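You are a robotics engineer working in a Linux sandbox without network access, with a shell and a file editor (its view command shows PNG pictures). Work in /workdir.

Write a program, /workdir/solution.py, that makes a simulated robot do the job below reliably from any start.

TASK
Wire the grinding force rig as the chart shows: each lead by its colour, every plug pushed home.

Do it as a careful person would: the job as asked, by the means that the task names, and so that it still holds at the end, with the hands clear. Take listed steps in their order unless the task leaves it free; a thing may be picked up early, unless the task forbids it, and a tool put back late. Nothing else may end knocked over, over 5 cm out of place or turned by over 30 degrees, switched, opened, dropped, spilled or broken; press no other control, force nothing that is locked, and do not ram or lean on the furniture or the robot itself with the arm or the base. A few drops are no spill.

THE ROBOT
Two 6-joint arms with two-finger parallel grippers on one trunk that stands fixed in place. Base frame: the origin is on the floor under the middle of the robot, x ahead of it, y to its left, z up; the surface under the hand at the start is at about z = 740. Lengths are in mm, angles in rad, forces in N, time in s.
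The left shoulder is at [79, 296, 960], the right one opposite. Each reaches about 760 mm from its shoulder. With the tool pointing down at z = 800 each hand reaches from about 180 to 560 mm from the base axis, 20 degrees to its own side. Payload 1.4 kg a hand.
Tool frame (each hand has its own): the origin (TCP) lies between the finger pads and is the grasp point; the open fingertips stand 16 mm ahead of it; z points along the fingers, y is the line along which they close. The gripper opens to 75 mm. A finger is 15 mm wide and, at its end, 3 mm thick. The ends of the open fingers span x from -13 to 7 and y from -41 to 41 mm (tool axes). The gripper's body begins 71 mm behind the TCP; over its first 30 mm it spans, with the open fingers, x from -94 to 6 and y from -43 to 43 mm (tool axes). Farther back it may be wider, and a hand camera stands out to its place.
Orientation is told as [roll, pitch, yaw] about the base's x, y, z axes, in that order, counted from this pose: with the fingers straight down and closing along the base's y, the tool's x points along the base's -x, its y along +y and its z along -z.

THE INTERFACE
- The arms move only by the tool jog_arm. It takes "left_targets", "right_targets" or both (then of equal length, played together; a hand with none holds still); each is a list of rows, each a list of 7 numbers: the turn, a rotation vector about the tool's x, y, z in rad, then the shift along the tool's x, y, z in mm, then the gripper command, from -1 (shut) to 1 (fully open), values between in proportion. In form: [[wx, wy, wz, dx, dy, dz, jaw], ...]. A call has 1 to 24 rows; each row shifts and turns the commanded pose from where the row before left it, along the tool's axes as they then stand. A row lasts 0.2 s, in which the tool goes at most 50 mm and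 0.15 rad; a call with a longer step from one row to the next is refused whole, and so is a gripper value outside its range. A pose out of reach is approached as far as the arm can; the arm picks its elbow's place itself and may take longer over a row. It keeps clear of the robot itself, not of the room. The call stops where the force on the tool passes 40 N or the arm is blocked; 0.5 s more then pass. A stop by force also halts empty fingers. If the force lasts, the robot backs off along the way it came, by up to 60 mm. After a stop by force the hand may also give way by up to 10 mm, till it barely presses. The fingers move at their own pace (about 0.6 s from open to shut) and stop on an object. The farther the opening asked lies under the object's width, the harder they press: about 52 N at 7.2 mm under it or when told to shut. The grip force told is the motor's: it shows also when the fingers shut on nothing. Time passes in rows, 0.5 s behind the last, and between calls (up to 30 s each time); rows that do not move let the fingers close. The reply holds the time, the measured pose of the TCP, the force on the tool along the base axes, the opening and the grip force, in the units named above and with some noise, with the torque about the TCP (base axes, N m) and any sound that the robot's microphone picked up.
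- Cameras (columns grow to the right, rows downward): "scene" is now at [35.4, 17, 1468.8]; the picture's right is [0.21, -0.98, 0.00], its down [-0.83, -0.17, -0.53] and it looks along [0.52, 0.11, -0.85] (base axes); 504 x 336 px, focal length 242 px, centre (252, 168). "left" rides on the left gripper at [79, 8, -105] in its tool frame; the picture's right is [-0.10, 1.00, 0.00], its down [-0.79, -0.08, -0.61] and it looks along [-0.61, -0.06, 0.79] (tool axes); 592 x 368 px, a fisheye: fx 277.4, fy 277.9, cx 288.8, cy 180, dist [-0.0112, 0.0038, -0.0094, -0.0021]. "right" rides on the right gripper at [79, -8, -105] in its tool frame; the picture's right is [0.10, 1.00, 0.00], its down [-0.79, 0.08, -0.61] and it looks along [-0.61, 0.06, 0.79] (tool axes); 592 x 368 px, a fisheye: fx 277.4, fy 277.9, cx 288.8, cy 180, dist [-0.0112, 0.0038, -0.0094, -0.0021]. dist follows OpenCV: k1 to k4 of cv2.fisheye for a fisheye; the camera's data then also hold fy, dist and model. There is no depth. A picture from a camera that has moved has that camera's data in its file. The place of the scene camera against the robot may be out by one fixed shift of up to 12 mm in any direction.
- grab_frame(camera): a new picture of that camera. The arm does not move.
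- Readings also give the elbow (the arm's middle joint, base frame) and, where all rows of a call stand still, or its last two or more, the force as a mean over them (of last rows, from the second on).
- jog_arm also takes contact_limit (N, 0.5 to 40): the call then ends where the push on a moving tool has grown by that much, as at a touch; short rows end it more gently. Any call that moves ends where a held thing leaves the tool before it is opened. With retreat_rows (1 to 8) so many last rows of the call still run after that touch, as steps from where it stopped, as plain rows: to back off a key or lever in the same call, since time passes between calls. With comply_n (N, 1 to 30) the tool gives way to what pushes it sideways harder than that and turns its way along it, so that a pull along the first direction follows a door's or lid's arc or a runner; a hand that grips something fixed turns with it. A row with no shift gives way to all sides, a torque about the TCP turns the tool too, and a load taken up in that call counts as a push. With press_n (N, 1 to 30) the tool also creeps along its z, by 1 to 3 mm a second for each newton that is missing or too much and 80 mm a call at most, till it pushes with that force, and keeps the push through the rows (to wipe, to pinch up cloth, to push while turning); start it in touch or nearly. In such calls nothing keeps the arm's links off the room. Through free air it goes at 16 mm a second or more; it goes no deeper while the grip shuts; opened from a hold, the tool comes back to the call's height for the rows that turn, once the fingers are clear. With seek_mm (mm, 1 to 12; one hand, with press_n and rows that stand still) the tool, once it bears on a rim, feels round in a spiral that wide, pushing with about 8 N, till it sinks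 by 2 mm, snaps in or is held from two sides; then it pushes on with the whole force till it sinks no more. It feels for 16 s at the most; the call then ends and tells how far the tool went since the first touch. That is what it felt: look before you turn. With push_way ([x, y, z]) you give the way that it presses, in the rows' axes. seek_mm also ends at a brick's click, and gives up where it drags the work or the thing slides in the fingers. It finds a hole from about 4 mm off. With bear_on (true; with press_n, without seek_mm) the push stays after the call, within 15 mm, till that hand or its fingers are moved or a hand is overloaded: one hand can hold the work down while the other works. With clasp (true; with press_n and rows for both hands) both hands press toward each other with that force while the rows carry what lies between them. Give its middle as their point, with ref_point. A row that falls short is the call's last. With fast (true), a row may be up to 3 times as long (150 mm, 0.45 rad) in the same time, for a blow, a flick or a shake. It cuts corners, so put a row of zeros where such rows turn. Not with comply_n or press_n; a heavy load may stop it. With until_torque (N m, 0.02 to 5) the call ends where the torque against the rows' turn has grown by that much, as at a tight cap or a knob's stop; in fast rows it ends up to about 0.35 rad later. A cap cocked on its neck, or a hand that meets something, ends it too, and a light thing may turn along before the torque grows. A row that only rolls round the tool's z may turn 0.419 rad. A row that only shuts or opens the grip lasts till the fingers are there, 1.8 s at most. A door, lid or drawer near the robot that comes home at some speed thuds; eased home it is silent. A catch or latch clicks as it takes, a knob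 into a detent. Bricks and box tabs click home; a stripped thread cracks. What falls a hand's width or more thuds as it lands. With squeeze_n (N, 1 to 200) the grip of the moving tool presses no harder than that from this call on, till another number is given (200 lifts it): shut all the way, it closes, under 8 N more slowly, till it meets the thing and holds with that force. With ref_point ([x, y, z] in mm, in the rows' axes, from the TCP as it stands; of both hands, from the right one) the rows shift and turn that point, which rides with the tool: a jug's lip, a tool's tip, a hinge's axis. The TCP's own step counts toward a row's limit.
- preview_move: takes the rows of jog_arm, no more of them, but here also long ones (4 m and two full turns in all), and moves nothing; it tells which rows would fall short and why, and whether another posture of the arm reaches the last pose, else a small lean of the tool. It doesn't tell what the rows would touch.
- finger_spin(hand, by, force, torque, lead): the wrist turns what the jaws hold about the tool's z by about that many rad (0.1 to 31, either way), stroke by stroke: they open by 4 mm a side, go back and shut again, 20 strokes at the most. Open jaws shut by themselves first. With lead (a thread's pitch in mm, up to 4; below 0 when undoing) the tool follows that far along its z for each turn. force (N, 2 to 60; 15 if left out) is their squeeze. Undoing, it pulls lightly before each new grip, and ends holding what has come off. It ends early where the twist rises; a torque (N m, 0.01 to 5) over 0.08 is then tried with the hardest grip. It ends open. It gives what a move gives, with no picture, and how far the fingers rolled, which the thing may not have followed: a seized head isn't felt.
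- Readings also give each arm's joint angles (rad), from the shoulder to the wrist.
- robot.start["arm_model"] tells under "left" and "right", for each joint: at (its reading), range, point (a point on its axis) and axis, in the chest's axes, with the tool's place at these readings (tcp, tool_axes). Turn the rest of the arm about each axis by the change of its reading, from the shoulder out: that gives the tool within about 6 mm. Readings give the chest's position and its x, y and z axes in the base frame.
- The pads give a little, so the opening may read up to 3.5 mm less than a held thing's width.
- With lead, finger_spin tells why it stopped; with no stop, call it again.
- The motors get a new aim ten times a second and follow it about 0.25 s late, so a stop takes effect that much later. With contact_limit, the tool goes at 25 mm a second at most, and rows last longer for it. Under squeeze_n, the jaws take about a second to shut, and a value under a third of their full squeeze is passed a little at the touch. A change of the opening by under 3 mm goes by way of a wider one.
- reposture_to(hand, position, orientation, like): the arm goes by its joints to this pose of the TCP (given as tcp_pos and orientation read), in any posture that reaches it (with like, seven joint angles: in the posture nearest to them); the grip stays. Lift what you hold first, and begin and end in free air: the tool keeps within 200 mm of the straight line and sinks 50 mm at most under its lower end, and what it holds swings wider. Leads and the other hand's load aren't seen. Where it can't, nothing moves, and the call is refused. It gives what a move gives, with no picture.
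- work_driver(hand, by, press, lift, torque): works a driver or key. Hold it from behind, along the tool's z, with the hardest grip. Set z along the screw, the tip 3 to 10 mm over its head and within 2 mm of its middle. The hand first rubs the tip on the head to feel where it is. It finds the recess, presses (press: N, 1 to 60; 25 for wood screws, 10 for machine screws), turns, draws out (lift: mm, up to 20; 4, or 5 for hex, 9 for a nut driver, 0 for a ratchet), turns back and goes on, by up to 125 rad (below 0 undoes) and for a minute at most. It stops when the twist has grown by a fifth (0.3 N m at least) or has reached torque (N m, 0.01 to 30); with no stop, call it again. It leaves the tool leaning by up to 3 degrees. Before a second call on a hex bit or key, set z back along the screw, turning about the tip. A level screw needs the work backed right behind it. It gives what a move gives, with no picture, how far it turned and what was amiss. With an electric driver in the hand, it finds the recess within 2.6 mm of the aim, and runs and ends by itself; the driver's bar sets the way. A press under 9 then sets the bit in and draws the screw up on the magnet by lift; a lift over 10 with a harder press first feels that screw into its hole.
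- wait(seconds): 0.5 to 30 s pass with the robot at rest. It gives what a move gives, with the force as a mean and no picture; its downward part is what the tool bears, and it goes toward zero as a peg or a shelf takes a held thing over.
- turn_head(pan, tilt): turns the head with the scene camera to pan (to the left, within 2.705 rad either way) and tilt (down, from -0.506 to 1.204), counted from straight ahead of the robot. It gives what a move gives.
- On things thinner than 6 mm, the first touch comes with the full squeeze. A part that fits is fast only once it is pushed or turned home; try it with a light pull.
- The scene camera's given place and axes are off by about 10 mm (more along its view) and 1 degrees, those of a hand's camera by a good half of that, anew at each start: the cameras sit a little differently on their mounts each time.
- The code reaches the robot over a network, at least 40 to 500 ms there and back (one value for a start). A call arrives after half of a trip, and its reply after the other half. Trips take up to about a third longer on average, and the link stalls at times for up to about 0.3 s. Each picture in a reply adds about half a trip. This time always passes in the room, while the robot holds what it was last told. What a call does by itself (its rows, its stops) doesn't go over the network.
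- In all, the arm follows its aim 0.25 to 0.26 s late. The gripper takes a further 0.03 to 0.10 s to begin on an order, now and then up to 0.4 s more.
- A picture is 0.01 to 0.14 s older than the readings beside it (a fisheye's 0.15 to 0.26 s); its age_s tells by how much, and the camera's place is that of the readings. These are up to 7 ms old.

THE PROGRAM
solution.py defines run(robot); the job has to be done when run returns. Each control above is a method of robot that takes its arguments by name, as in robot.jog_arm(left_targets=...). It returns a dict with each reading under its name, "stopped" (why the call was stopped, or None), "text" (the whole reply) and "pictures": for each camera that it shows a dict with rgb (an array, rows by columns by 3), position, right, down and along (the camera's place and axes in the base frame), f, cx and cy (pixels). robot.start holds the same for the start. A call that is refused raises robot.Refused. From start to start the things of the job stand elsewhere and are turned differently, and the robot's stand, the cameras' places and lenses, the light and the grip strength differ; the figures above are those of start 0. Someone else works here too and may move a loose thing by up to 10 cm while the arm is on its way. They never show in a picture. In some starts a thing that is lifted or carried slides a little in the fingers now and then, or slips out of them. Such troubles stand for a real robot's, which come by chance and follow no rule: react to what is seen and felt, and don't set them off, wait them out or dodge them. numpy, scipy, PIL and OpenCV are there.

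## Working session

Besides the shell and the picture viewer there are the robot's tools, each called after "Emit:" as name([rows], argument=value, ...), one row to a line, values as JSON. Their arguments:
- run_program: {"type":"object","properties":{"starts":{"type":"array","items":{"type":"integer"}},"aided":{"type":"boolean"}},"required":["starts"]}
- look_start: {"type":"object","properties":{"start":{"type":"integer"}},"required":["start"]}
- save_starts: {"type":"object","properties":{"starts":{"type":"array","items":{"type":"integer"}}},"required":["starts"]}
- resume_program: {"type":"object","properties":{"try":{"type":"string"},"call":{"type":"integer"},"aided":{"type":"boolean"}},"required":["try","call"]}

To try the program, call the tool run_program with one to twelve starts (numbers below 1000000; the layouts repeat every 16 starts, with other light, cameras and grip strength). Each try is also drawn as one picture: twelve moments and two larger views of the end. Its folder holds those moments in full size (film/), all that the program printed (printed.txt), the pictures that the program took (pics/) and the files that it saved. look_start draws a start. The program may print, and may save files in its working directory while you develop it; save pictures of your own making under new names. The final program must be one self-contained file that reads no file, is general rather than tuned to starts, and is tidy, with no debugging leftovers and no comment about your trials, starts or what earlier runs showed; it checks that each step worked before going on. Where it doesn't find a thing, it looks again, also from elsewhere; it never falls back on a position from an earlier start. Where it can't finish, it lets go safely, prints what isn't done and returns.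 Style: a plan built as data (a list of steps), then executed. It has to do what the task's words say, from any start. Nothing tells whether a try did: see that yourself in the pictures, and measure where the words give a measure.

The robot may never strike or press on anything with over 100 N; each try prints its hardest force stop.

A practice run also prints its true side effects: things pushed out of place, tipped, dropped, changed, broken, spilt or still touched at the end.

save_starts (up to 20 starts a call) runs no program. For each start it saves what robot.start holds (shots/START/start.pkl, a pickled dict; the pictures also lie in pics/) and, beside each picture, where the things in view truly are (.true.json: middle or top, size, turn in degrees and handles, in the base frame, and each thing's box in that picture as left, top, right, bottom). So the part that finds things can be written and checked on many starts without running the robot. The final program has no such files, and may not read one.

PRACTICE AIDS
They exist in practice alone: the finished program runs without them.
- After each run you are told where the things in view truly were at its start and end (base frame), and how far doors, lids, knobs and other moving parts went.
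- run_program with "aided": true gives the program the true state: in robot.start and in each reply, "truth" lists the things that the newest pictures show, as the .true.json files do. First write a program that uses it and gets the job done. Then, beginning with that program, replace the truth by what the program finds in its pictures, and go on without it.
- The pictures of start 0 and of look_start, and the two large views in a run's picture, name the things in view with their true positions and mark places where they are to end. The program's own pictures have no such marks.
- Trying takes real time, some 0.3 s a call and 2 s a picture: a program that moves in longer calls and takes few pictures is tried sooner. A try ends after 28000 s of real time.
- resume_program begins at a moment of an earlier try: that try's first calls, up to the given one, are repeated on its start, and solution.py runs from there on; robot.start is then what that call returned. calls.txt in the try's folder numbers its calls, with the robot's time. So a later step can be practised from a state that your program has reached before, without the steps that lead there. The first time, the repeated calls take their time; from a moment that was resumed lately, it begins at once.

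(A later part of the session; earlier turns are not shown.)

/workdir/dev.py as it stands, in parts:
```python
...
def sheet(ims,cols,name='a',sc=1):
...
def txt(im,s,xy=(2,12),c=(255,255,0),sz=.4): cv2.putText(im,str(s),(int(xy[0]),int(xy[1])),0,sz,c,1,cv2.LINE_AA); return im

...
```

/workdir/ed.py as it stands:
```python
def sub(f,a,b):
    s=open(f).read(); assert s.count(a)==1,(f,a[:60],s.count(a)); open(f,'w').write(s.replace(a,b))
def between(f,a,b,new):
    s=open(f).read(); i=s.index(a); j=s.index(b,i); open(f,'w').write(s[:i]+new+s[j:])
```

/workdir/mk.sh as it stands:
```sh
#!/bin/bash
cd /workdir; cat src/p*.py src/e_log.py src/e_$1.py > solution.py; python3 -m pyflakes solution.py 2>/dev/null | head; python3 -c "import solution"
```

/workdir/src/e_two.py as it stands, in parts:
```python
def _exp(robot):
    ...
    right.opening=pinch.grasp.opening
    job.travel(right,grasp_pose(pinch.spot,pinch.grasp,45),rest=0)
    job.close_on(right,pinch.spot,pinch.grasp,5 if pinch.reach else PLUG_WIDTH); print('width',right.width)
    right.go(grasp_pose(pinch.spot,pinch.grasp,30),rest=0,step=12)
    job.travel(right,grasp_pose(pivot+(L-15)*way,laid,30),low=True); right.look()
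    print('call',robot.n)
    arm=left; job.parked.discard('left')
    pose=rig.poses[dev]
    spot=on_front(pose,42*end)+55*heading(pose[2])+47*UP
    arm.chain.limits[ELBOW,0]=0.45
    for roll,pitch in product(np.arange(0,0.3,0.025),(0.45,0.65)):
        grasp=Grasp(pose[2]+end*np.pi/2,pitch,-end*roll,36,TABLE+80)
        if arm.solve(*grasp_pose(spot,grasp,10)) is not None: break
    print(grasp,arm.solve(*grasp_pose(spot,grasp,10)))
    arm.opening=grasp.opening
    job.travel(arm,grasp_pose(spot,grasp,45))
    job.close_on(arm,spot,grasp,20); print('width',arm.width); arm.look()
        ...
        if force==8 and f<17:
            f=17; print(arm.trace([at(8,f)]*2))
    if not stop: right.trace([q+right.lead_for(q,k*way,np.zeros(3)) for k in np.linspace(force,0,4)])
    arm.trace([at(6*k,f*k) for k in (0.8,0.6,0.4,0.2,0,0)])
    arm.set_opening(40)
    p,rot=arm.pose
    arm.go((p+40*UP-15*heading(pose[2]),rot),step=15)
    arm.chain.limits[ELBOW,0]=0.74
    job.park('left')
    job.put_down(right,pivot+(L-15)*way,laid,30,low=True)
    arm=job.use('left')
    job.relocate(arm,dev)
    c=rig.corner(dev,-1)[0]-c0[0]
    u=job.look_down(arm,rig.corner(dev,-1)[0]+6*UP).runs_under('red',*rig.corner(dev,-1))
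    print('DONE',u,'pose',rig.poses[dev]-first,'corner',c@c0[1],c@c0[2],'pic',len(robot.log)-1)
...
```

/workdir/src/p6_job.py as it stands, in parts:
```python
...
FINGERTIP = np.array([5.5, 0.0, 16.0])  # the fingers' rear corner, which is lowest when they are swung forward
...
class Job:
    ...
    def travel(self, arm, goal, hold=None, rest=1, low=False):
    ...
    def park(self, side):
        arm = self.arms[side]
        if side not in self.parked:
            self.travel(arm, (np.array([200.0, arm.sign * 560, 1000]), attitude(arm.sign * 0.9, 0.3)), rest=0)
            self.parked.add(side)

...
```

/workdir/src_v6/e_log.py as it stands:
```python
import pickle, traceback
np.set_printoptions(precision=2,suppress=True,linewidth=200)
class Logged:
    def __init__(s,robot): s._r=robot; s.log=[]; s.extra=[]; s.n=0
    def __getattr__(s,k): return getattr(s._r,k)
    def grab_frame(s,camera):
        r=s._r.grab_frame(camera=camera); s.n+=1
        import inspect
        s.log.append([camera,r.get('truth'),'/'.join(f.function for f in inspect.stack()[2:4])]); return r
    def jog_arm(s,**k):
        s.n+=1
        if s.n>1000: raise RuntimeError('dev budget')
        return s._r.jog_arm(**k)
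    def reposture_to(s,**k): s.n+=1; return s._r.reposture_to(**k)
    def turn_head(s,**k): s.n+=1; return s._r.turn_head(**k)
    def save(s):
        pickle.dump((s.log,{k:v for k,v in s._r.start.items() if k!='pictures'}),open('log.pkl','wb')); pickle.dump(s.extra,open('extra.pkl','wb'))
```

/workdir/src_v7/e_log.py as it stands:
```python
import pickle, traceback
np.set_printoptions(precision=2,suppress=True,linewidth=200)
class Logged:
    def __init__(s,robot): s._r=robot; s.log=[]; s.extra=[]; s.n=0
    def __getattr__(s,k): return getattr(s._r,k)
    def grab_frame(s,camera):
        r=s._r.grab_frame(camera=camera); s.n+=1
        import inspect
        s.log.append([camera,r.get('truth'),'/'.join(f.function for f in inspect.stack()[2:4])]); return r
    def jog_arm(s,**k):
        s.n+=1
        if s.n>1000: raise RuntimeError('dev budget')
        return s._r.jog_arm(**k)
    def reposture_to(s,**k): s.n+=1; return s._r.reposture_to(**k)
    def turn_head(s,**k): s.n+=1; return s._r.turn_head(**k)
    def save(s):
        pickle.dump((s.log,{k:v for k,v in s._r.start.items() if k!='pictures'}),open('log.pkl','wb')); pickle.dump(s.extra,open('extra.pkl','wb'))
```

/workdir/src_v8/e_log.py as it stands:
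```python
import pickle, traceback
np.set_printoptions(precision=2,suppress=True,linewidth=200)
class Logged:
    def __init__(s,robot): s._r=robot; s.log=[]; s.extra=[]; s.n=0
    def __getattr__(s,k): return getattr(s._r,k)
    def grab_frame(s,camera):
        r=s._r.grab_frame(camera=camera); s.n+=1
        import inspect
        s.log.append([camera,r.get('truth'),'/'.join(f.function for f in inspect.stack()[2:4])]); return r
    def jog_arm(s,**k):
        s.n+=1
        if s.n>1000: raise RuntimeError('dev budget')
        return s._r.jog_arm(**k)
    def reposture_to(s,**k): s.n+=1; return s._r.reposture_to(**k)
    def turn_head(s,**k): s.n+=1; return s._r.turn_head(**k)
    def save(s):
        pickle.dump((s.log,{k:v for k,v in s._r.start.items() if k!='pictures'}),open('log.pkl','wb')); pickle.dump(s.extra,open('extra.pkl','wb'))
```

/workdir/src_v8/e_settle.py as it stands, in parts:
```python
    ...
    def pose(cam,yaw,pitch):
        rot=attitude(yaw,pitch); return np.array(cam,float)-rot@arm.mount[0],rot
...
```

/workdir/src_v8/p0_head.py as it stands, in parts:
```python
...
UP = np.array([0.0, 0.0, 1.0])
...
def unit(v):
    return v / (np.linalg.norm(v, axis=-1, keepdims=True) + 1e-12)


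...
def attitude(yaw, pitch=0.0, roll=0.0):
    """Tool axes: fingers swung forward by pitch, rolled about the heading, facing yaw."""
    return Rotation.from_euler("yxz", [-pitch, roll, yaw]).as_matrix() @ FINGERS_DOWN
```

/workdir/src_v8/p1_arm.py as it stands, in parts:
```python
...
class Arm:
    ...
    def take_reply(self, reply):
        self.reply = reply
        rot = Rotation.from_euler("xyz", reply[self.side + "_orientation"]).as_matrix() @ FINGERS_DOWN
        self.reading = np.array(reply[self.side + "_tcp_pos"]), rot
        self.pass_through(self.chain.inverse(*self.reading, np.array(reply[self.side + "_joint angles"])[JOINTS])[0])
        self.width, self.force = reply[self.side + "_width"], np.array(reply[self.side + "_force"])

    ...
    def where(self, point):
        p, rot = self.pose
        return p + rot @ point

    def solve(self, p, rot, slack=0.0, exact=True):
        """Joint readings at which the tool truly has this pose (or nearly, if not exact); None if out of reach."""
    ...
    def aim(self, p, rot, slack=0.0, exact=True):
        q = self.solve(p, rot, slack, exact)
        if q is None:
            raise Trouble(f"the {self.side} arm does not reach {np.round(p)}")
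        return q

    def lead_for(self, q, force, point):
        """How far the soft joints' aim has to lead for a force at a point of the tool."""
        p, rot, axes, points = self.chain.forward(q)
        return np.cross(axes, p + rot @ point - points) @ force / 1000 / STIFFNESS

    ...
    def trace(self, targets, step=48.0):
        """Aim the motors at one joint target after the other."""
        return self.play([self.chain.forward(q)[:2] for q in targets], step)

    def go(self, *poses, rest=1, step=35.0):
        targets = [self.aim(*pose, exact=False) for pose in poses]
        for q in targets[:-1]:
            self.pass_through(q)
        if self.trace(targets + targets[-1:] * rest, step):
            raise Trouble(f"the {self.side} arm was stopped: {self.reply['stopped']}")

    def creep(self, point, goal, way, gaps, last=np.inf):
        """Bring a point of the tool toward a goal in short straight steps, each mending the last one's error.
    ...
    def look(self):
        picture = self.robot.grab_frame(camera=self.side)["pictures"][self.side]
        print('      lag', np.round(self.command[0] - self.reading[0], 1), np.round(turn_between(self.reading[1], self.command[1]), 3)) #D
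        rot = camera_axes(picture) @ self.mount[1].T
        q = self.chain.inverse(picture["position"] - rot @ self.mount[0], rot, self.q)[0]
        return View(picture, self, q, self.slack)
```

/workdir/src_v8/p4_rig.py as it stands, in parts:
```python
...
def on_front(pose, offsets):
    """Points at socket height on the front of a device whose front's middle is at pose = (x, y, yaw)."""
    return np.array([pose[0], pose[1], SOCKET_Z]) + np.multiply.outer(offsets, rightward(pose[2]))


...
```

```bash
cd /workdir && cp solution_v8.py solution.py; grep -v "   lag" runs/065_start4/trace.txt | cut -c1-330
```

```text
left 8 14 [0.24 0.35 0.37 0.37] {'force plate': array([559.93, 355.83,   0.58]), 'amplifier': array([526.45, 121.88,  -0.01])}
right 10 24 [0.3  0.74 0.9  1.15] {'force plate': array([559.93, 355.83,   0.58]), 'amplifier': array([523.86, 123.43,  -0.01]), 'heat probe': array([ 553.22, -251.35,   -0.  ]), 'logger': array([512.71, -85.32,   0.05])}
Plug(centre=array([480.64, 135.19, 746.  ]), yaw=np.float64(-1.7732730284748213), score=np.float32(0.70059), covered=np.False_)
Pinch(cost=np.float64(23.5), spot=array([480.64, 135.19, 746.  ]), yaw=np.float64(-1.7732730284748213), reach=0.0, grasp=Grasp(yaw=np.float64(1.3683196251149718), pitch=0.65, roll=-0.15, opening=26, floor=740.0))
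Pinch(cost=np.float64(49.25), spot=array([484.89, 195.63, 746.  ]), yaw=np.float64(-1.6034861669138243), reach=61.0, grasp=Grasp(yaw=np.float64(1.5381064866759688), pitch=0.65, roll=-0.3, opening=28, floor=740.0))
Pinch(cost=np.float64(56.75), spot=array([484.89, 183.63, 746.  ]), yaw=np.float64(-1.538106486675969), reach=49.0, grasp=Grasp(yaw=np.float64(1.6034861669138243), pitch=0.65, roll=-0.45, opening=28, floor=740.0))
Pinch(cost=np.float64(62.75), spot=array([485.67, 207.58, 746.  ]), yaw=np.float64(-1.6034861669138243), reach=73.0, grasp=Grasp(yaw=np.float64(1.5381064866759688), pitch=0.65, roll=-0.45, opening=28, floor=740.0))
way 0.30000000000000004 [-0.64 -0.77  0.  ] 264.0816865885644 [376.13 202.01 746.  ] [309.   121.27 746.  ] Grasp(yaw=np.float64(0.877165778381169), pitch=0.65, roll=0, opening=26, floor=740.0)
   down 0 0 1.1 -2 [-4.  -2.7  2.3] [ 1.83 -2.67 -9.61] 0.4
   down 0 0 0.7 -2 [-1.3 -0.9  3.1] [ -1.35  -4.   -12.28] 0.4
width 11.5
call 57
Grasp(yaw=np.float64(-0.9936305484137272), pitch=0.45, roll=np.float64(0.0), opening=36, floor=820.0) [-0.32  1.06  0.75  1.15  1.12 -1.25]
   down 0 0 0.3 -2 [3.7 0.9 3.2] [ 0.42 -1.27 -1.34] 0.8
width 20.2
  lift 5 [ 0.66 -0.44  2.42] [ 1.7  0.3 -6.7] 20.2 None [([606.0, 388.0, 790.0], -56.0, 1), [565.0, 536.0, 746.0], [375.0, 197.0, 769.0]]
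  lift 8 [ 0.99 -0.39  3.22] [ -1.6  -0.8 -10.7] 20.2 None [([607.0, 388.0, 791.0], -56.0, 1), [565.0, 536.0, 746.0], [375.0, 197.0, 769.0]]
  lift 11 [ 1.13 -0.1   3.91] [ -0.5  -1.5 -11.1] 20.2 None [([606.0, 388.0, 790.0], -56.0, 1), [565.0, 536.0, 746.0], [375.0, 197.0, 769.0]]
  lift 14 [ 1.97 -0.48  5.29] [  6.3   2.  -11.7] 20.2 None [([606.0, 388.0, 790.0], -56.0, 1), [565.0, 536.0, 746.0], [375.0, 197.0, 769.0]]
  pull 2 7.8 [-0.58  0.48 -6.54] [1.2 0.4 1.1] 11.5 None | [ 2.02 -0.7   5.43] [  7.9   3.6 -11.2] 20.2 26 [([606.0, 388.0, 790.0], -56.0, 1), [565.0, 536.0, 746.0], [371.0, 191.0, 762.0]]
  pull 2 8.4 [-0.1   0.08 -1.37] [ 3.3  5.5 -1.3] 11.5 None | [ 1.89 -0.55  5.46] [ 6.3  3.1 -9.9] 20.2 27 [([606.0, 388.0, 790.0], -56.0, 1), [565.0, 536.0, 746.0], [372.0, 190.0, 767.0]]
  pull 4 10.2 [ 0.29 -0.24 -1.81] [ 2.5  2.6 -0.9] 11.5 None | [ 1.89 -0.55  5.46] [  6.    2.3 -11. ] 20.2 28 [([606.0, 388.0, 790.0], -56.0, 1), [565.0, 536.0, 746.0], [371.0, 189.0, 767.0]]
  pull 6 11.9 [ 0.6  -0.5  -2.52] [ 5.2  6.7 -1.1] 11.5 None | [ 1.9  -0.68  5.45] [  7.5   3.4 -10.4] 20.2 29 [([606.0, 388.0, 790.0], -56.0, 1), [565.0, 536.0, 746.0], [372.0, 188.0, 767.0]]
None
  pull 8 14.9 [ 0.98 -0.82 -5.24] [ 6.6  9.6 -1.7] 11.5 None | [ 1.43 -1.07  6.57] [ -2.2   0.5 -18. ] 20.2 30 [([606.0, 388.0, 791.0], -56.0, 1), [565.0, 536.0, 746.0], [370.0, 187.0, 764.0]]
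  pull 8 15.2 [ 0.68 -0.57 -3.56] [ 6.9  9.  -0.7] 11.5 None | [ 1.43 -1.07  6.47] [ -2.5  -1.5 -18. ] 20.2 31 [([606.0, 388.0, 791.0], -56.0, 1), [565.0, 535.0, 746.0], [370.0, 187.0, 766.0]]
  pull 10 17.4 [-0.33  0.27 -4.97] [ 7.6 10.6 -2.5] 11.5 None | [ 1.13 -1.48  6.43] [ -2.8  -2.  -17.4] 20.2 32 [([606.0, 387.0, 791.0], -55.0, 1), [565.0, 535.0, 746.0], [367.0, 186.0, 765.0]]
  pull 10 18.4 [-0.21  0.18 -4.39] [ 7.6 10.7 -1.9] 11.5 None | [ 0.84 -1.6   6.39] [ -1.7  -1.  -17.5] 20.2 33 [([606.0, 387.0, 791.0], -55.0, 1), [565.0, 534.0, 746.0], [367.0, 186.0, 766.0]]
  pull 12 22.5 [-2.49  2.07 -4.82] [ 7.3 12.7 -3. ] 11.5 None | [ 0.28 -2.48  6.57] [ -4.2  -2.3 -16.8] 19.8 34 [([606.0, 387.0, 791.0], -55.0, 1), [564.0, 532.0, 746.0], [362.0, 185.0, 765.0]]
   relocate force plate
   moved [-0.28 -1.03  0.02]
DONE True pose [-0.28 -1.03  0.02] corner 0.729987599632388 -2.69649529788179 pic 38
```

```bash
cd /workdir && python3 - <<'E'
s=open('src/e_two.py').read()
i=s.index("    spot=on_front(pose,42*end)"); j=s.index("    job.park('left')")
new='''    spot=on_front(pose,0.0)+45*back+52*UP
    tip=np.array([1.0,0,16.]); arm.opening=0.0
    for pitch,dyaw in product((1.2,1.1,1.0),(0,-0.15,-0.3)):
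        rot0=attitude(pose[2]+dyaw,pitch)
        q=arm.solve(spot-rot0@tip,rot0); print(pitch,dyaw,q)
        if q is not None: break
    print('limits',arm.chain.limits.T, 'lead',arm.lead_for(q,26*unit(back+0.3*UP),tip))
    job.travel(arm,(spot-30*back+35*UP-rot0@tip,rot0))
    arm.go((spot-25*back+5*UP-rot0@tip,rot0),step=15)
    print(arm.creep(tip,spot,back,(18,12,6,1,-3))); arm.look()
    p0=arm.where(tip); print(p0-spot)
    def at(force):
        q=arm.aim(p0+3*back-rot0@tip,rot0,arm.slack,exact=False)
        return q+arm.lead_for(q,force*unit(back+0.3*UP),tip)
    def plate(): return [(t['centre'],t['yaw'],t['tilt']) for t in robot.log[-1][1] or [] if t['name'] in('force plate',)]+[t['centre'] for t in robot.log[-1][1] or [] if t['name']=='red plug']
    r0=right.pose[0]; rot=right.pose[1]; gone=0; force=2; f=0
    for _ in range(40):
        q=right.aim(r0+(gone+6)*way,rot,right.slack,exact=False)
        stop=right.trace([q+right.lead_for(q,force*way,np.zeros(3))]*2)
        d=right.pose[0]-r0
        last,gone=gone,max(gone,d@way)
        left.take_reply(right.reply); left.look(); e=left.where(tip)-p0
        print('  pull',force,'push',f,round(d@way,1),right.force,right.width,stop,'|',np.array([e@back,e@along,e[2]]),left.force,len(robot.log)-1,plate())
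        if gone>105 or stop or e@back>15: break
        if gone<last+3:
            if force<8: force+=3
            elif f>=29: break
            else:
                f+=5 if f<15 else 2; stop=arm.trace([at(f)]*2)
                if stop: print(stop); f=0; break
    right.trace([q+right.lead_for(q,k*way,np.zeros(3)) for k in np.linspace(force,0,4)])
    if f: arm.trace([at(f*k) for k in np.linspace(0.9,0,8)])
    p,rot=arm.pose
    arm.go((p-20*back+5*UP,rot),(p+50*UP-30*back,rot),step=15); arm.opening=75.0
'''
open('src/e_two.py','w').write(s[:i]+new+s[j:])
E
./mk.sh two
```

```text
(no output)
```

Emit:
run_program(starts=[4], aided=true)

```text
start 4: the program ran to its end; ended at 129 s after 92 calls; force stops 0; side effects: none; picture: runs/066_start4/film.png
truly, at the start (base frame, mm): red lead middle [523.0, 335.0, 742.0]; red plug middle [565.0, 536.0, 746.0], turned -11.0 degrees; red plug middle [481.0, 135.0, 746.0], turned -12.0 degrees; green lead middle [419.0, 265.0, 742.0]; green plug middle [420.0, 469.0, 746.0], turned 0.0 degrees; green plug middle [418.0, 60.0, 746.0], turned 0.0 degrees; blue lead middle [354.0, 337.0, 742.0]; blue plug middle [392.0, 538.0, 746.0], turned -11.0 degrees; blue plug middle [315.0, 136.0, 746.0], turned -11.0 degrees; white lead middle [350.0, -122.0, 742.0]; white plug middle [343.0, 22.0, 746.0], turned 3.0 degrees; white plug middle [358.0, -267.0, 746.0], turned 3.0 degrees; yellow lead middle [385.0, -54.0, 742.0]; yellow plug middle [375.0, 90.0, 746.0], turned 4.0 degrees; yellow plug middle [394.0, -199.0, 746.0], turned 4.0 degrees; logger middle [576.0, -83.0, 782.0], turned -87.0 degrees
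truly, at the end (base frame, mm): red lead middle [492.0, 357.0, 744.0]; red plug middle [565.0, 536.0, 746.0], turned -12.0 degrees; red plug middle [373.0, 197.0, 746.0], turned -32.0 degrees; green lead middle [419.0, 265.0, 742.0]; green plug middle [420.0, 469.0, 746.0], turned 0.0 degrees; green plug middle [418.0, 60.0, 746.0], turned 0.0 degrees; blue lead middle [354.0, 337.0, 742.0]; blue plug middle [392.0, 538.0, 746.0], turned -11.0 degrees; blue plug middle [315.0, 136.0, 746.0], turned -11.0 degrees; white lead middle [350.0, -122.0, 742.0]; white plug middle [343.0, 22.0, 746.0], turned 3.0 degrees; white plug middle [358.0, -267.0, 746.0], turned 3.0 degrees; yellow lead middle [385.0, -54.0, 742.0]; yellow plug middle [375.0, 90.0, 746.0], turned 4.0 degrees; yellow plug middle [394.0, -199.0, 746.0], turned 4.0 degrees; force plate middle [607.0, 388.0, 790.0], turned -56.0 degrees
```

```bash
cd /workdir && cp solution_v8.py solution.py; grep -v "   lag" runs/066_start4/trace.txt | cut -c1-330 | tail -n +8
```

```text
way 0.30000000000000004 [-0.64 -0.77  0.  ] 263.5951838880775 [376.41 202.51 746.  ] [309.22 121.82 746.  ] Grasp(yaw=np.float64(0.8764226033467222), pitch=0.65, roll=0, opening=26, floor=740.0)
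   down 0 0 4.6 1 [-2.8 -1.   0.2] [ 0.77 -3.14 -9.52] 0.6
   down 0 0 1.8 -2 [1.8 0.  4.5] [ -1.69  -5.94 -13.68] 0.6
width 11.5
call 56
1.2 0 [-0.    0.64  2.1  -0.8   2.09  0.27]
limits [[-2.58 -1.54  0.74 -1.54  0.03 -2.06]
 [ 3.02  2.06  2.86  1.54  3.11  2.06]] lead [-0.07 -0.08 -0.12 -0.42  0.09  0.  ]
(np.float64(-0.09905354475420443), np.float64(1.9668476023902923))
[2.56 1.75 1.97]
  pull 2 push 0 6.1 [ 3.3  4.7 -1. ] 11.5 None | [0.05 0.03 0.04] [-1.6  0.3  1.7] 22 [([607.0, 388.0, 790.0], -56.0, 1), [372.0, 189.0, 758.0]]
  pull 2 push 0 6.6 [ 2.7  4.5 -0.8] 11.5 None | [ 0.11 -0.06  0.03] [-2.4 -1.   0.9] 23 [([607.0, 388.0, 790.0], -56.0, 1), [372.0, 189.0, 764.0]]
  pull 5 push 0 9.3 [ 5.   5.8 -2.2] 11.5 None | [ 0.14 -0.03  0.07] [-1.7 -0.6  1.2] 24 [([607.0, 388.0, 790.0], -56.0, 1), [372.0, 188.0, 763.0]]
  pull 8 push 0 12.3 [ 6.4  8.9 -1.3] 11.5 None | [ 0.2  -0.11  0.07] [-1.1 -0.5  1. ] 25 [([607.0, 388.0, 790.0], -56.0, 1), [371.0, 186.0, 764.0]]
  pull 8 push 5 12.9 [6.1 7.8 0.1] 11.5 None | [17.81  1.59 23.43] [-0.6 -0.3 -0.8] 26 [([607.0, 388.0, 790.0], -56.0, 1), [372.0, 186.0, 765.0]]
   relocate force plate
   moved [0.   1.3  0.01]
DONE True pose [0.   1.3  0.01] corner -1.0900073209988044 0.2004463109767184 pic 30
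```

```bash
cd /workdir && python3 - <<'E'
from dev import *
fs=sorted(glob.glob('runs/066_start4/pics/*left.png'))
ims=[txt(np.ascontiguousarray(cv2.imread(f)[::-1,::-1,::-1]),os.path.basename(f)) for f in [fs[i] for i in (9,14)]]
fs=sorted(glob.glob('runs/065_start4/pics/*left.png'))
ims+=[txt(cv2.resize(np.ascontiguousarray(cv2.imread(f)[::-1,::-1,::-1])[100:284,150:446],None,fx=2,fy=2,interpolation=cv2.INTER_CUBIC),os.path.basename(f)) for f in [fs[i] for i in (4,9)]]
sheet(ims,2,'a')
E
```

```text
(no output)
```

View /workdir/v/a.png

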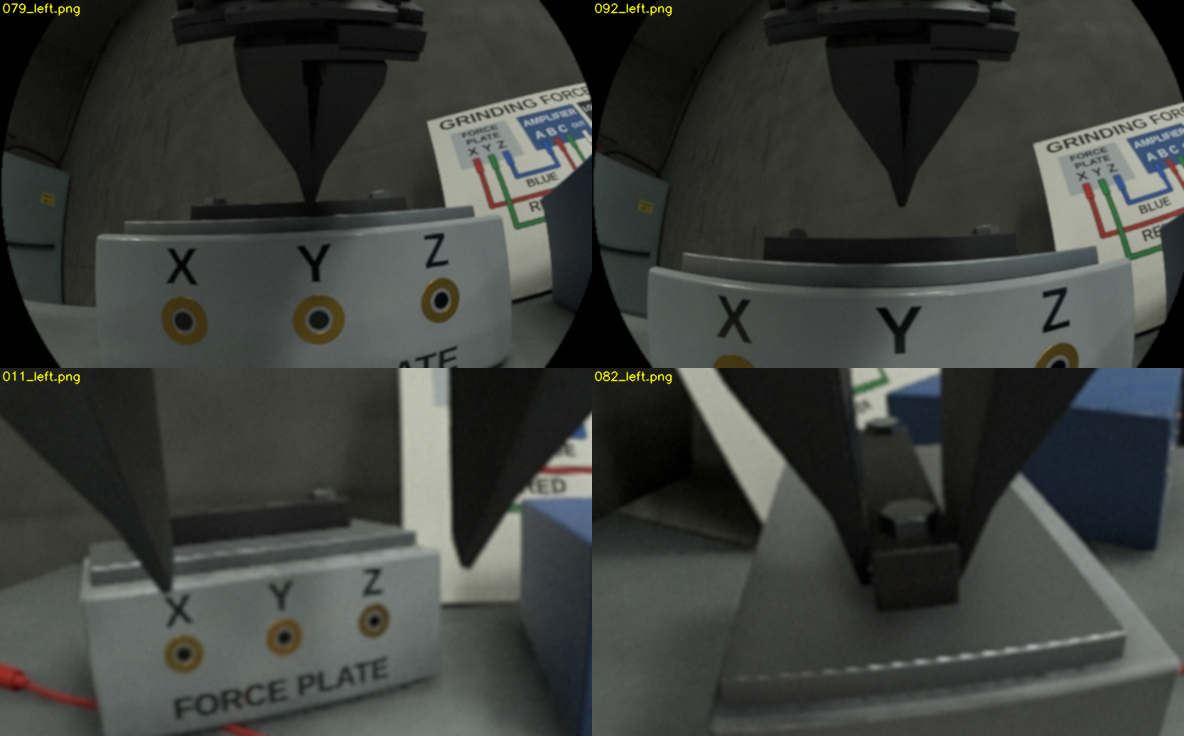

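```bash
cd /workdir && python3 - <<'E'
from ed import *
f='src/e_two.py'
sub(f,"spot=on_front(pose,0.0)+45*back+52*UP","spot=on_front(pose,0.0)+45*back+40*UP")
sub(f,"tip=np.array([1.0,0,16.])","tip=FINGERTIP")
sub(f,'''    job.travel(arm,(spot-30*back+35*UP-rot0@tip,rot0))
    arm.go((spot-25*back+5*UP-rot0@tip,rot0),step=15)
    print(arm.creep(tip,spot,back,(18,12,6,1,-3))); arm.look()
''','''    job.travel(arm,(spot-20*back+40*UP-rot0@tip,rot0))
    arm.creep(tip,spot-15*back,-UP,(28,20,14,8))
    for gap in (4,1,-2,-4.5,-7):
        short=arm.creep(tip,spot-15*back,-UP,(gap,),gap+3)[0]; print(' down',gap,short,arm.force)
        if short>(1.2 if gap<0 else 3.5): break
    spot=spot+(short+gap+1)*UP
    print(arm.creep(tip,spot,back,(9,4,0,-3,-6))); arm.look()
''')
sub(f,"q=arm.aim(p0+3*back-rot0@tip","q=arm.aim(p0+2*back-rot0@tip")
sub(f,"force*unit(back+0.3*UP),tip)\n    def plate","force*back+max(force-8,0)*0.3*UP,tip)\n    def plate")
E
./mk.sh two
```

```text
(no output)
```

Emit:
run_program(starts=[4], aided=true)

```text
start 4: the program ran to its end; ended at 150 s after 121 calls; force stops 0; side effects: none; picture: runs/067_start4/film.png
truly, at the start (base frame, mm): red lead middle [523.0, 335.0, 742.0]; red plug middle [565.0, 536.0, 746.0], turned -11.0 degrees; red plug middle [481.0, 135.0, 746.0], turned -12.0 degrees; green lead middle [419.0, 265.0, 742.0]; green plug middle [420.0, 469.0, 746.0], turned 0.0 degrees; green plug middle [418.0, 60.0, 746.0], turned 0.0 degrees; blue lead middle [354.0, 337.0, 742.0]; blue plug middle [392.0, 538.0, 746.0], turned -11.0 degrees; blue plug middle [315.0, 136.0, 746.0], turned -11.0 degrees; white lead middle [350.0, -122.0, 742.0]; white plug middle [343.0, 22.0, 746.0], turned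 3.0 degrees; white plug middle [358.0, -267.0, 746.0], turned 3.0 degrees; yellow lead middle [385.0, -54.0, 742.0]; yellow plug middle [375.0, 90.0, 746.0], turned 4.0 degrees; yellow plug middle [394.0, -199.0, 746.0], turned 4.0 degrees; logger middle [576.0, -83.0, 782.0], turned -87.0 degrees
truly, at the end (base frame, mm): red lead middle [467.0, 359.0, 744.0]; red plug middle [582.0, 521.0, 746.0], turned -27.0 degrees; red plug middle [368.0, 189.0, 746.0], turned -15.0 degrees; green lead middle [419.0, 265.0, 742.0]; green plug middle [420.0, 469.0, 746.0], turned 0.0 degrees; green plug middle [418.0, 60.0, 746.0], turned 0.0 degrees; blue lead middle [354.0, 337.0, 742.0]; blue plug middle [392.0, 538.0, 746.0], turned -11.0 degrees; blue plug middle [315.0, 136.0, 746.0], turned -11.0 degrees; white lead middle [350.0, -122.0, 742.0]; white plug middle [343.0, 22.0, 746.0], turned 3.0 degrees; white plug middle [358.0, -267.0, 746.0], turned 3.0 degrees; yellow lead middle [385.0, -54.0, 742.0]; yellow plug middle [375.0, 90.0, 746.0], turned 4.0 degrees; yellow plug middle [394.0, -199.0, 746.0], turned 4.0 degrees; force plate middle [606.0, 388.0, 790.0], turned -55.0 degrees
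```

```bash
cd /workdir && cp solution_v8.py solution.py; grep -v "   lag" runs/067_start4/trace.txt | cut -c1-330 | tail -n +12
```

```text
call 57
1.2 0 [-0.    0.67  2.09 -0.82  2.09  0.27]
limits [[-2.58 -1.54  0.74 -1.54  0.03 -2.06]
 [ 3.02  2.06  2.86  1.54  3.11  2.06]] lead [-0.07 -0.08 -0.12 -0.43  0.09  0.  ]
 down 4 5.851545403877481 [ 0.4 -0.5  1.4]
(np.float64(1.1174900224842017), np.float64(0.2557627113060847))
[ 3.96  2.87 -0.11]
  pull 2 push 0 7.5 [ 2.8  5.  -1.4] 12.2 None | [-0. -0. -0.] [-4.3 -0.9  1.9] 22 [([607.0, 388.0, 790.0], -56.0, 1), [372.0, 190.0, 755.0]]
  pull 2 push 0 8.4 [ 4.2  4.6 -0.9] 12.2 None | [ 0.05 -0.08 -0.01] [-3.6 -1.1  1.6] 23 [([607.0, 388.0, 790.0], -56.0, 1), [372.0, 189.0, 759.0]]
  pull 5 push 0 10.5 [ 4.7  4.6 -0.6] 11.9 None | [ 0.05 -0.04 -0.01] [-3.3 -1.6  2.2] 24 [([607.0, 388.0, 790.0], -56.0, 1), [372.0, 188.0, 761.0]]
  pull 8 push 0 14.5 [ 7.8  9.1 -2.2] 11.9 None | [ 0.12 -0.14 -0.04] [-4.6 -1.6  2.4] 25 [([607.0, 388.0, 790.0], -56.0, 1), [371.0, 185.0, 759.0]]
  pull 8 push 0 15.1 [ 6.9  8.7 -1.8] 11.9 None | [ 0.18 -0.1  -0.05] [-3.5 -1.6  2.1] 26 [([607.0, 388.0, 790.0], -56.0, 1), [371.0, 185.0, 761.0]]
  pull 8 push 5 15.6 [ 7.2  7.8 -1.8] 11.9 None | [ 1.52 -0.69  1.28] [-6.9 -3.6  0.3] 27 [([607.0, 389.0, 790.0], -56.0, 1), [369.0, 185.0, 760.0]]
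  pull 8 push 10 19.0 [ 4.5  4.8 -1.4] 11.9 None | [ 3.26 -1.65  3.23] [-11.   -5.4  -0.8] 28 [([607.0, 389.0, 790.0], -56.0, 1), [366.0, 182.0, 758.0]]
  pull 8 push 10 20.2 [ 7.2  7.6 -1.7] 11.9 None | [ 3.26 -1.65  3.23] [-10.5  -5.6  -0.1] 29 [([607.0, 389.0, 790.0], -56.0, 1), [366.0, 183.0, 759.0]]
  pull 8 push 15 21.9 [ 6.1  7.9 -2.8] 11.9 None | [ 4.6  -1.96  5.37] [-14.6  -7.6  -1.9] 30 [([607.0, 389.0, 791.0], -56.0, 1), [363.0, 182.0, 759.0]]
  pull 8 push 17 23.1 [ 7.8  8.2 -1.1] 11.9 None | [ 5.2  -1.9   6.43] [-15.8  -9.   -1.2] 31 [([607.0, 389.0, 791.0], -56.0, 1), [363.0, 181.0, 759.0]]
  pull 8 push 19 24.7 [ 6.1  9.1 -1.4] 11.9 None | [ 6.17 -2.08  7.53] [-18.  -10.6  -2.2] 32 [([607.0, 389.0, 791.0], -56.0, 1), [360.0, 180.0, 759.0]]
  pull 8 push 21 28.8 [ 5.6  8.6 -1.7] 11.5 None | [ 7.16 -2.16  9.52] [-20.  -11.2  -1.7] 33 [([607.0, 389.0, 791.0], -56.0, 1), [358.0, 178.0, 759.0]]
  pull 8 push 21 29.3 [ 6.5  7.5 -1.4] 11.9 None | [ 7.32 -2.15  9.76] [-20.3 -12.5  -0.8] 34 [([607.0, 389.0, 791.0], -56.0, 1), [358.0, 177.0, 761.0]]
  pull 8 push 23 33.8 [ 5.9  8.2 -1.2] 11.9 None | [ 69.42 -16.57 143.13] [-0.8  0.8 -0.9] 35 [([606.0, 388.0, 790.0], -55.0, 1), [355.0, 173.0, 758.0]]
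   relocate force plate
   moved [-0.23  0.33  0.01]
DONE True pose [-0.23  0.33  0.01] corner -0.39734857131307494 -0.7988367947262236 pic 39
```

```bash
cd /workdir && python3 - <<'E'
from dev import *
fs=sorted(glob.glob('runs/067_start4/pics/*left.png'))
print(len(fs))
ims=[txt(np.ascontiguousarray(cv2.imread(f)[::-1,::-1,::-1]),os.path.basename(f)) for f in [fs[i] for i in (9,16,22,-1)]]
sheet(ims,2,'a')
E
ls runs/067_start4/film
```

```text
28
00_0s.png
01_11s.png
02_27s.png
03_37s.png
04_49s.png
05_61s.png
06_79s.png
07_91s.png
08_102s.png
09_115s.png
10_140s.png
11_150s.png
```

View /workdir/v/a.png

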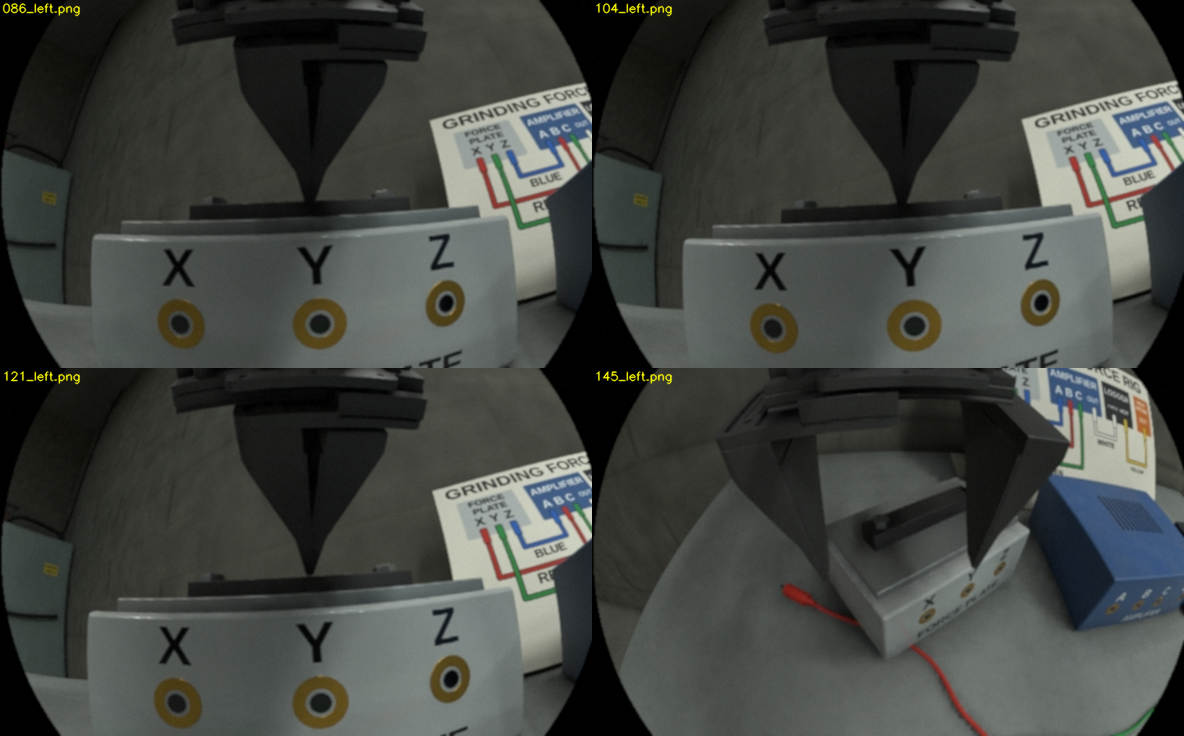

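View /workdir/runs/067_start4/film.png

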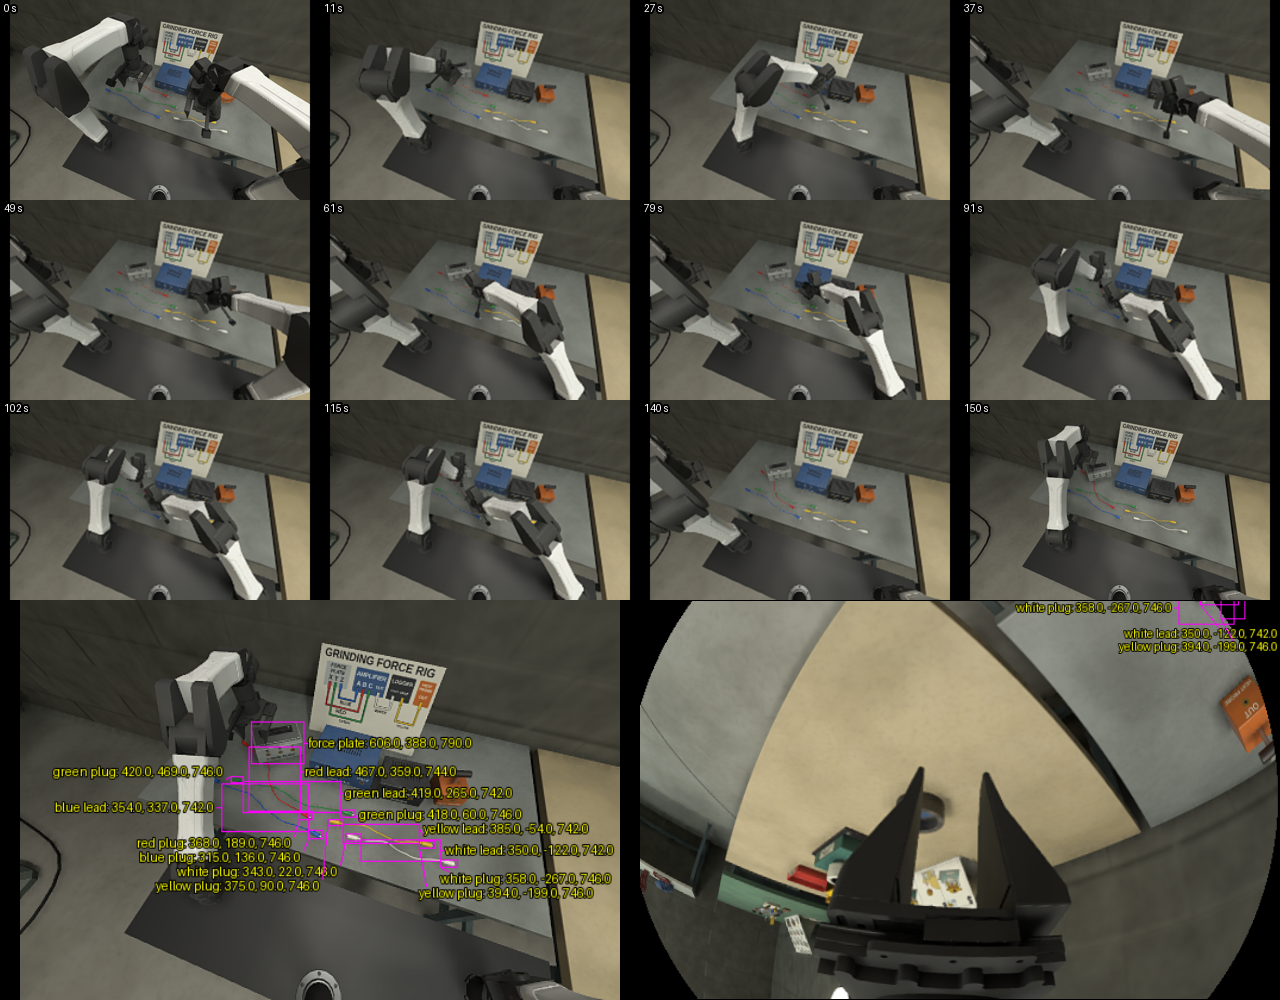

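```bash
cd /workdir && python3 - <<'E'
from ed import *
f='src/e_two.py'
between(f,"    job.travel(arm,(spot-20*back+40*UP","    p0=arm.where(tip)",'''    slant=unit(back-UP)
    job.travel(arm,(spot-45*slant-rot0@tip,rot0))
    print(arm.creep(tip,spot,slant,(32,24,16,10,5,1,-3,-7)),arm.force); arm.look()
''')
sub(f,"force*back+max(force-8,0)*0.3*UP,tip)","force*back,tip)")
sub(f,"e@back>15: break","e@back>18 or e[2]>12: break")
sub(f,"f>=29","f>=27")
E
./mk.sh two
```

```text
(no output)
```

Emit:
run_program(starts=[4], aided=true)

```text
start 4: the program ran to its end; ended at 153 s after 125 calls; force stops 0; side effects: none; picture: runs/068_start4/film.png
truly, at the start (base frame, mm): red lead middle [523.0, 335.0, 742.0]; red plug middle [565.0, 536.0, 746.0], turned -11.0 degrees; red plug middle [481.0, 135.0, 746.0], turned -12.0 degrees; green lead middle [419.0, 265.0, 742.0]; green plug middle [420.0, 469.0, 746.0], turned 0.0 degrees; green plug middle [418.0, 60.0, 746.0], turned 0.0 degrees; blue lead middle [354.0, 337.0, 742.0]; blue plug middle [392.0, 538.0, 746.0], turned -11.0 degrees; blue plug middle [315.0, 136.0, 746.0], turned -11.0 degrees; white lead middle [350.0, -122.0, 742.0]; white plug middle [343.0, 22.0, 746.0], turned 3.0 degrees; white plug middle [358.0, -267.0, 746.0], turned 3.0 degrees; yellow lead middle [385.0, -54.0, 742.0]; yellow plug middle [375.0, 90.0, 746.0], turned 4.0 degrees; yellow plug middle [394.0, -199.0, 746.0], turned 4.0 degrees; logger middle [576.0, -83.0, 782.0], turned -87.0 degrees
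truly, at the end (base frame, mm): red lead middle [458.0, 361.0, 744.0]; red plug middle [573.0, 516.0, 746.0], turned -21.0 degrees; red plug middle [367.0, 197.0, 746.0], turned 177.0 degrees; green lead middle [419.0, 265.0, 742.0]; green plug middle [420.0, 469.0, 746.0], turned 0.0 degrees; green plug middle [418.0, 60.0, 746.0], turned 0.0 degrees; blue lead middle [354.0, 337.0, 742.0]; blue plug middle [392.0, 538.0, 746.0], turned -11.0 degrees; blue plug middle [315.0, 136.0, 746.0], turned -11.0 degrees; white lead middle [350.0, -122.0, 742.0]; white plug middle [343.0, 22.0, 746.0], turned 3.0 degrees; white plug middle [358.0, -267.0, 746.0], turned 3.0 degrees; yellow lead middle [385.0, -54.0, 742.0]; yellow plug middle [375.0, 90.0, 746.0], turned 4.0 degrees; yellow plug middle [394.0, -199.0, 746.0], turned 4.0 degrees; force plate middle [607.0, 388.0, 790.0], turned -56.0 degrees
```

```bash
cd /workdir && cp solution_v8.py solution.py; grep -v "   lag" runs/068_start4/trace.txt | cut -c1-330 | tail -n +12
```

```text
call 57
1.2 0 [-0.01  0.67  2.09 -0.83  2.08  0.26]
limits [[-2.58 -1.54  0.74 -1.54  0.03 -2.06]
 [ 3.02  2.06  2.86  1.54  3.11  2.06]] lead [-0.07 -0.08 -0.12 -0.43  0.09  0.  ]
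(np.float64(4.521791725098375), np.float64(3.2826749151671484)) [-6.8 -2.4  4. ]
[ 3.99 -0.81 -0.6 ]
  pull 2 push 0 5.5 [ 3.4  4.4 -0.6] 12.2 None | [0.05 0.31 0.07] [-7.2 -4.5  5. ] 22 [([607.0, 389.0, 790.0], -56.0, 1), [370.0, 190.0, 757.0]]
  pull 2 push 0 6.2 [ 3.2  3.8 -1.3] 12.2 None | [ 0.02  0.4  -0.  ] [-7.7 -3.5  4.4] 23 [([607.0, 389.0, 790.0], -56.0, 1), [370.0, 190.0, 762.0]]
  pull 5 push 0 8.7 [ 5.3  5.8 -1. ] 12.2 None | [0.16 0.61 0.07] [-8.  -3.5  4.3] 24 [([607.0, 389.0, 790.0], -56.0, 1), [370.0, 188.0, 761.0]]
  pull 8 push 0 12.6 [ 6.1  7.  -1.3] 12.2 None | [0.11 0.69 0.07] [-8.  -2.7  3.8] 25 [([607.0, 389.0, 790.0], -56.0, 1), [368.0, 186.0, 760.0]]
  pull 8 push 0 13.2 [ 6.6  8.9 -2.1] 12.2 None | [0.22 0.87 0.15] [-8.5 -3.8  4.9] 26 [([607.0, 389.0, 790.0], -56.0, 1), [368.0, 185.0, 761.0]]
  pull 8 push 5 13.5 [ 7.1  8.1 -0.8] 12.2 None | [0.17 0.88 1.19] [-5.3 -3.1  1.4] 27 [([607.0, 389.0, 790.0], -56.0, 1), [368.0, 185.0, 761.0]]
  pull 8 push 10 14.1 [ 6.8  8.8 -1.2] 12.2 None | [1.46 0.2  2.18] [-7.4 -4.3 -0.4] 28 [([607.0, 389.0, 790.0], -56.0, 1), [368.0, 185.0, 761.0]]
  pull 8 push 15 16.6 [ 6.9  7.6 -1.1] 12.2 None | [ 2.52 -0.48  3.11] [-11.8  -7.   -1.9] 29 [([607.0, 389.0, 791.0], -56.0, 1), [365.0, 183.0, 759.0]]
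  pull 8 push 17 19.0 [ 5.7  9.3 -1.6] 11.9 None | [ 3.25 -0.55  3.7 ] [-14.3  -8.6   0. ] 30 [([607.0, 389.0, 791.0], -56.0, 1), [363.0, 182.0, 760.0]]
  pull 8 push 19 20.2 [ 7.7  9.5 -2.4] 11.9 None | [ 3.67 -1.02  4.05] [-14.2  -9.7  -0.1] 31 [([607.0, 389.0, 791.0], -56.0, 1), [362.0, 182.0, 761.0]]
  pull 8 push 21 21.3 [ 7.   9.5 -2. ] 11.9 None | [ 4.1  -1.18  4.48] [-17.3 -10.7  -0.4] 32 [([607.0, 389.0, 791.0], -56.0, 1), [362.0, 181.0, 762.0]]
  pull 8 push 23 22.9 [ 6.7  8.9 -1.9] 11.9 None | [ 4.37 -1.31  4.7 ] [-17.4 -11.8  -1.4] 33 [([607.0, 389.0, 791.0], -56.0, 1), [360.0, 180.0, 761.0]]
  pull 8 push 25 31.7 [ 5.3  7.3 -1.5] 11.9 None | [ 4.96 -1.45  5.27] [-19.1 -12.1  -0.9] 34 [([607.0, 389.0, 791.0], -56.0, 1), [355.0, 171.0, 755.0]]
  pull 8 push 25 33.6 [ 5.8  7.  -1. ] 11.9 None | [ 5.   -1.44  5.33] [-20.2 -11.9  -0.7] 35 [([607.0, 389.0, 791.0], -56.0, 1), [353.0, 172.0, 762.0]]
  pull 8 push 27 37.7 [ 6.2  7.4 -1.6] 11.9 None | [ 5.41 -1.51  5.74] [-20.5 -12.6  -1.1] 36 [([608.0, 389.0, 791.0], -56.0, 1), [350.0, 168.0, 759.0]]
  pull 8 push 27 39.7 [ 6.3  9.  -1.4] 11.9 None | [ 5.41 -1.51  5.74] [-20.  -14.1  -2. ] 37 [([608.0, 389.0, 791.0], -56.0, 1), [349.0, 167.0, 762.0]]
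   relocate force plate
   moved [0.45 1.48 0.01]
DONE True pose [0.45 1.48 0.01] corner -0.9936629278612193 0.5876780002107731 pic 41
```

```bash
cd /workdir && python3 - <<'E'
from ed import *
f='src/e_two.py'
sub(f,"            elif f>=27: break\n","            elif f>=27:\n                idle=idle+1 if gone<last+1.5 else 0\n                if idle and force<12: force+=1\n                if idle>5: break\n")
sub(f,"force=2; f=0","force=2; f=0; idle=0")
sub(f,"range(40)","range(70)")
E
./mk.sh two
```

```text
(no output)
```

Emit:
run_program(starts=[4], aided=true)

```text
start 4: the program ran to its end; ended at 170 s after 155 calls; force stops 0; side effects: none; picture: runs/069_start4/film.png
truly, at the start (base frame, mm): red lead middle [523.0, 335.0, 742.0]; red plug middle [565.0, 536.0, 746.0], turned -11.0 degrees; red plug middle [481.0, 135.0, 746.0], turned -12.0 degrees; green lead middle [419.0, 265.0, 742.0]; green plug middle [420.0, 469.0, 746.0], turned 0.0 degrees; green plug middle [418.0, 60.0, 746.0], turned 0.0 degrees; blue lead middle [354.0, 337.0, 742.0]; blue plug middle [392.0, 538.0, 746.0], turned -11.0 degrees; blue plug middle [315.0, 136.0, 746.0], turned -11.0 degrees; white lead middle [350.0, -122.0, 742.0]; white plug middle [343.0, 22.0, 746.0], turned 3.0 degrees; white plug middle [358.0, -267.0, 746.0], turned 3.0 degrees; yellow lead middle [385.0, -54.0, 742.0]; yellow plug middle [375.0, 90.0, 746.0], turned 4.0 degrees; yellow plug middle [394.0, -199.0, 746.0], turned 4.0 degrees; logger middle [576.0, -83.0, 782.0], turned -87.0 degrees
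truly, at the end (base frame, mm): red lead middle [419.0, 340.0, 744.0]; red plug middle [516.0, 459.0, 747.0], turned 35.0 degrees; red plug middle [368.0, 188.0, 746.0], turned 11.0 degrees; green lead middle [419.0, 265.0, 742.0]; green plug middle [420.0, 469.0, 746.0], turned 0.0 degrees; green plug middle [418.0, 60.0, 746.0], turned 0.0 degrees; blue lead middle [352.0, 337.0, 742.0]; blue plug middle [392.0, 538.0, 746.0], turned -11.0 degrees; blue plug middle [305.0, 137.0, 746.0], turned -17.0 degrees; white lead middle [350.0, -122.0, 742.0]; white plug middle [343.0, 22.0, 746.0], turned 3.0 degrees; white plug middle [358.0, -267.0, 746.0], turned 3.0 degrees; yellow lead middle [385.0, -54.0, 742.0]; yellow plug middle [375.0, 90.0, 746.0], turned 4.0 degrees; yellow plug middle [394.0, -199.0, 746.0], turned 4.0 degrees; force plate middle [607.0, 389.0, 790.0], turned -55.0 degrees
```

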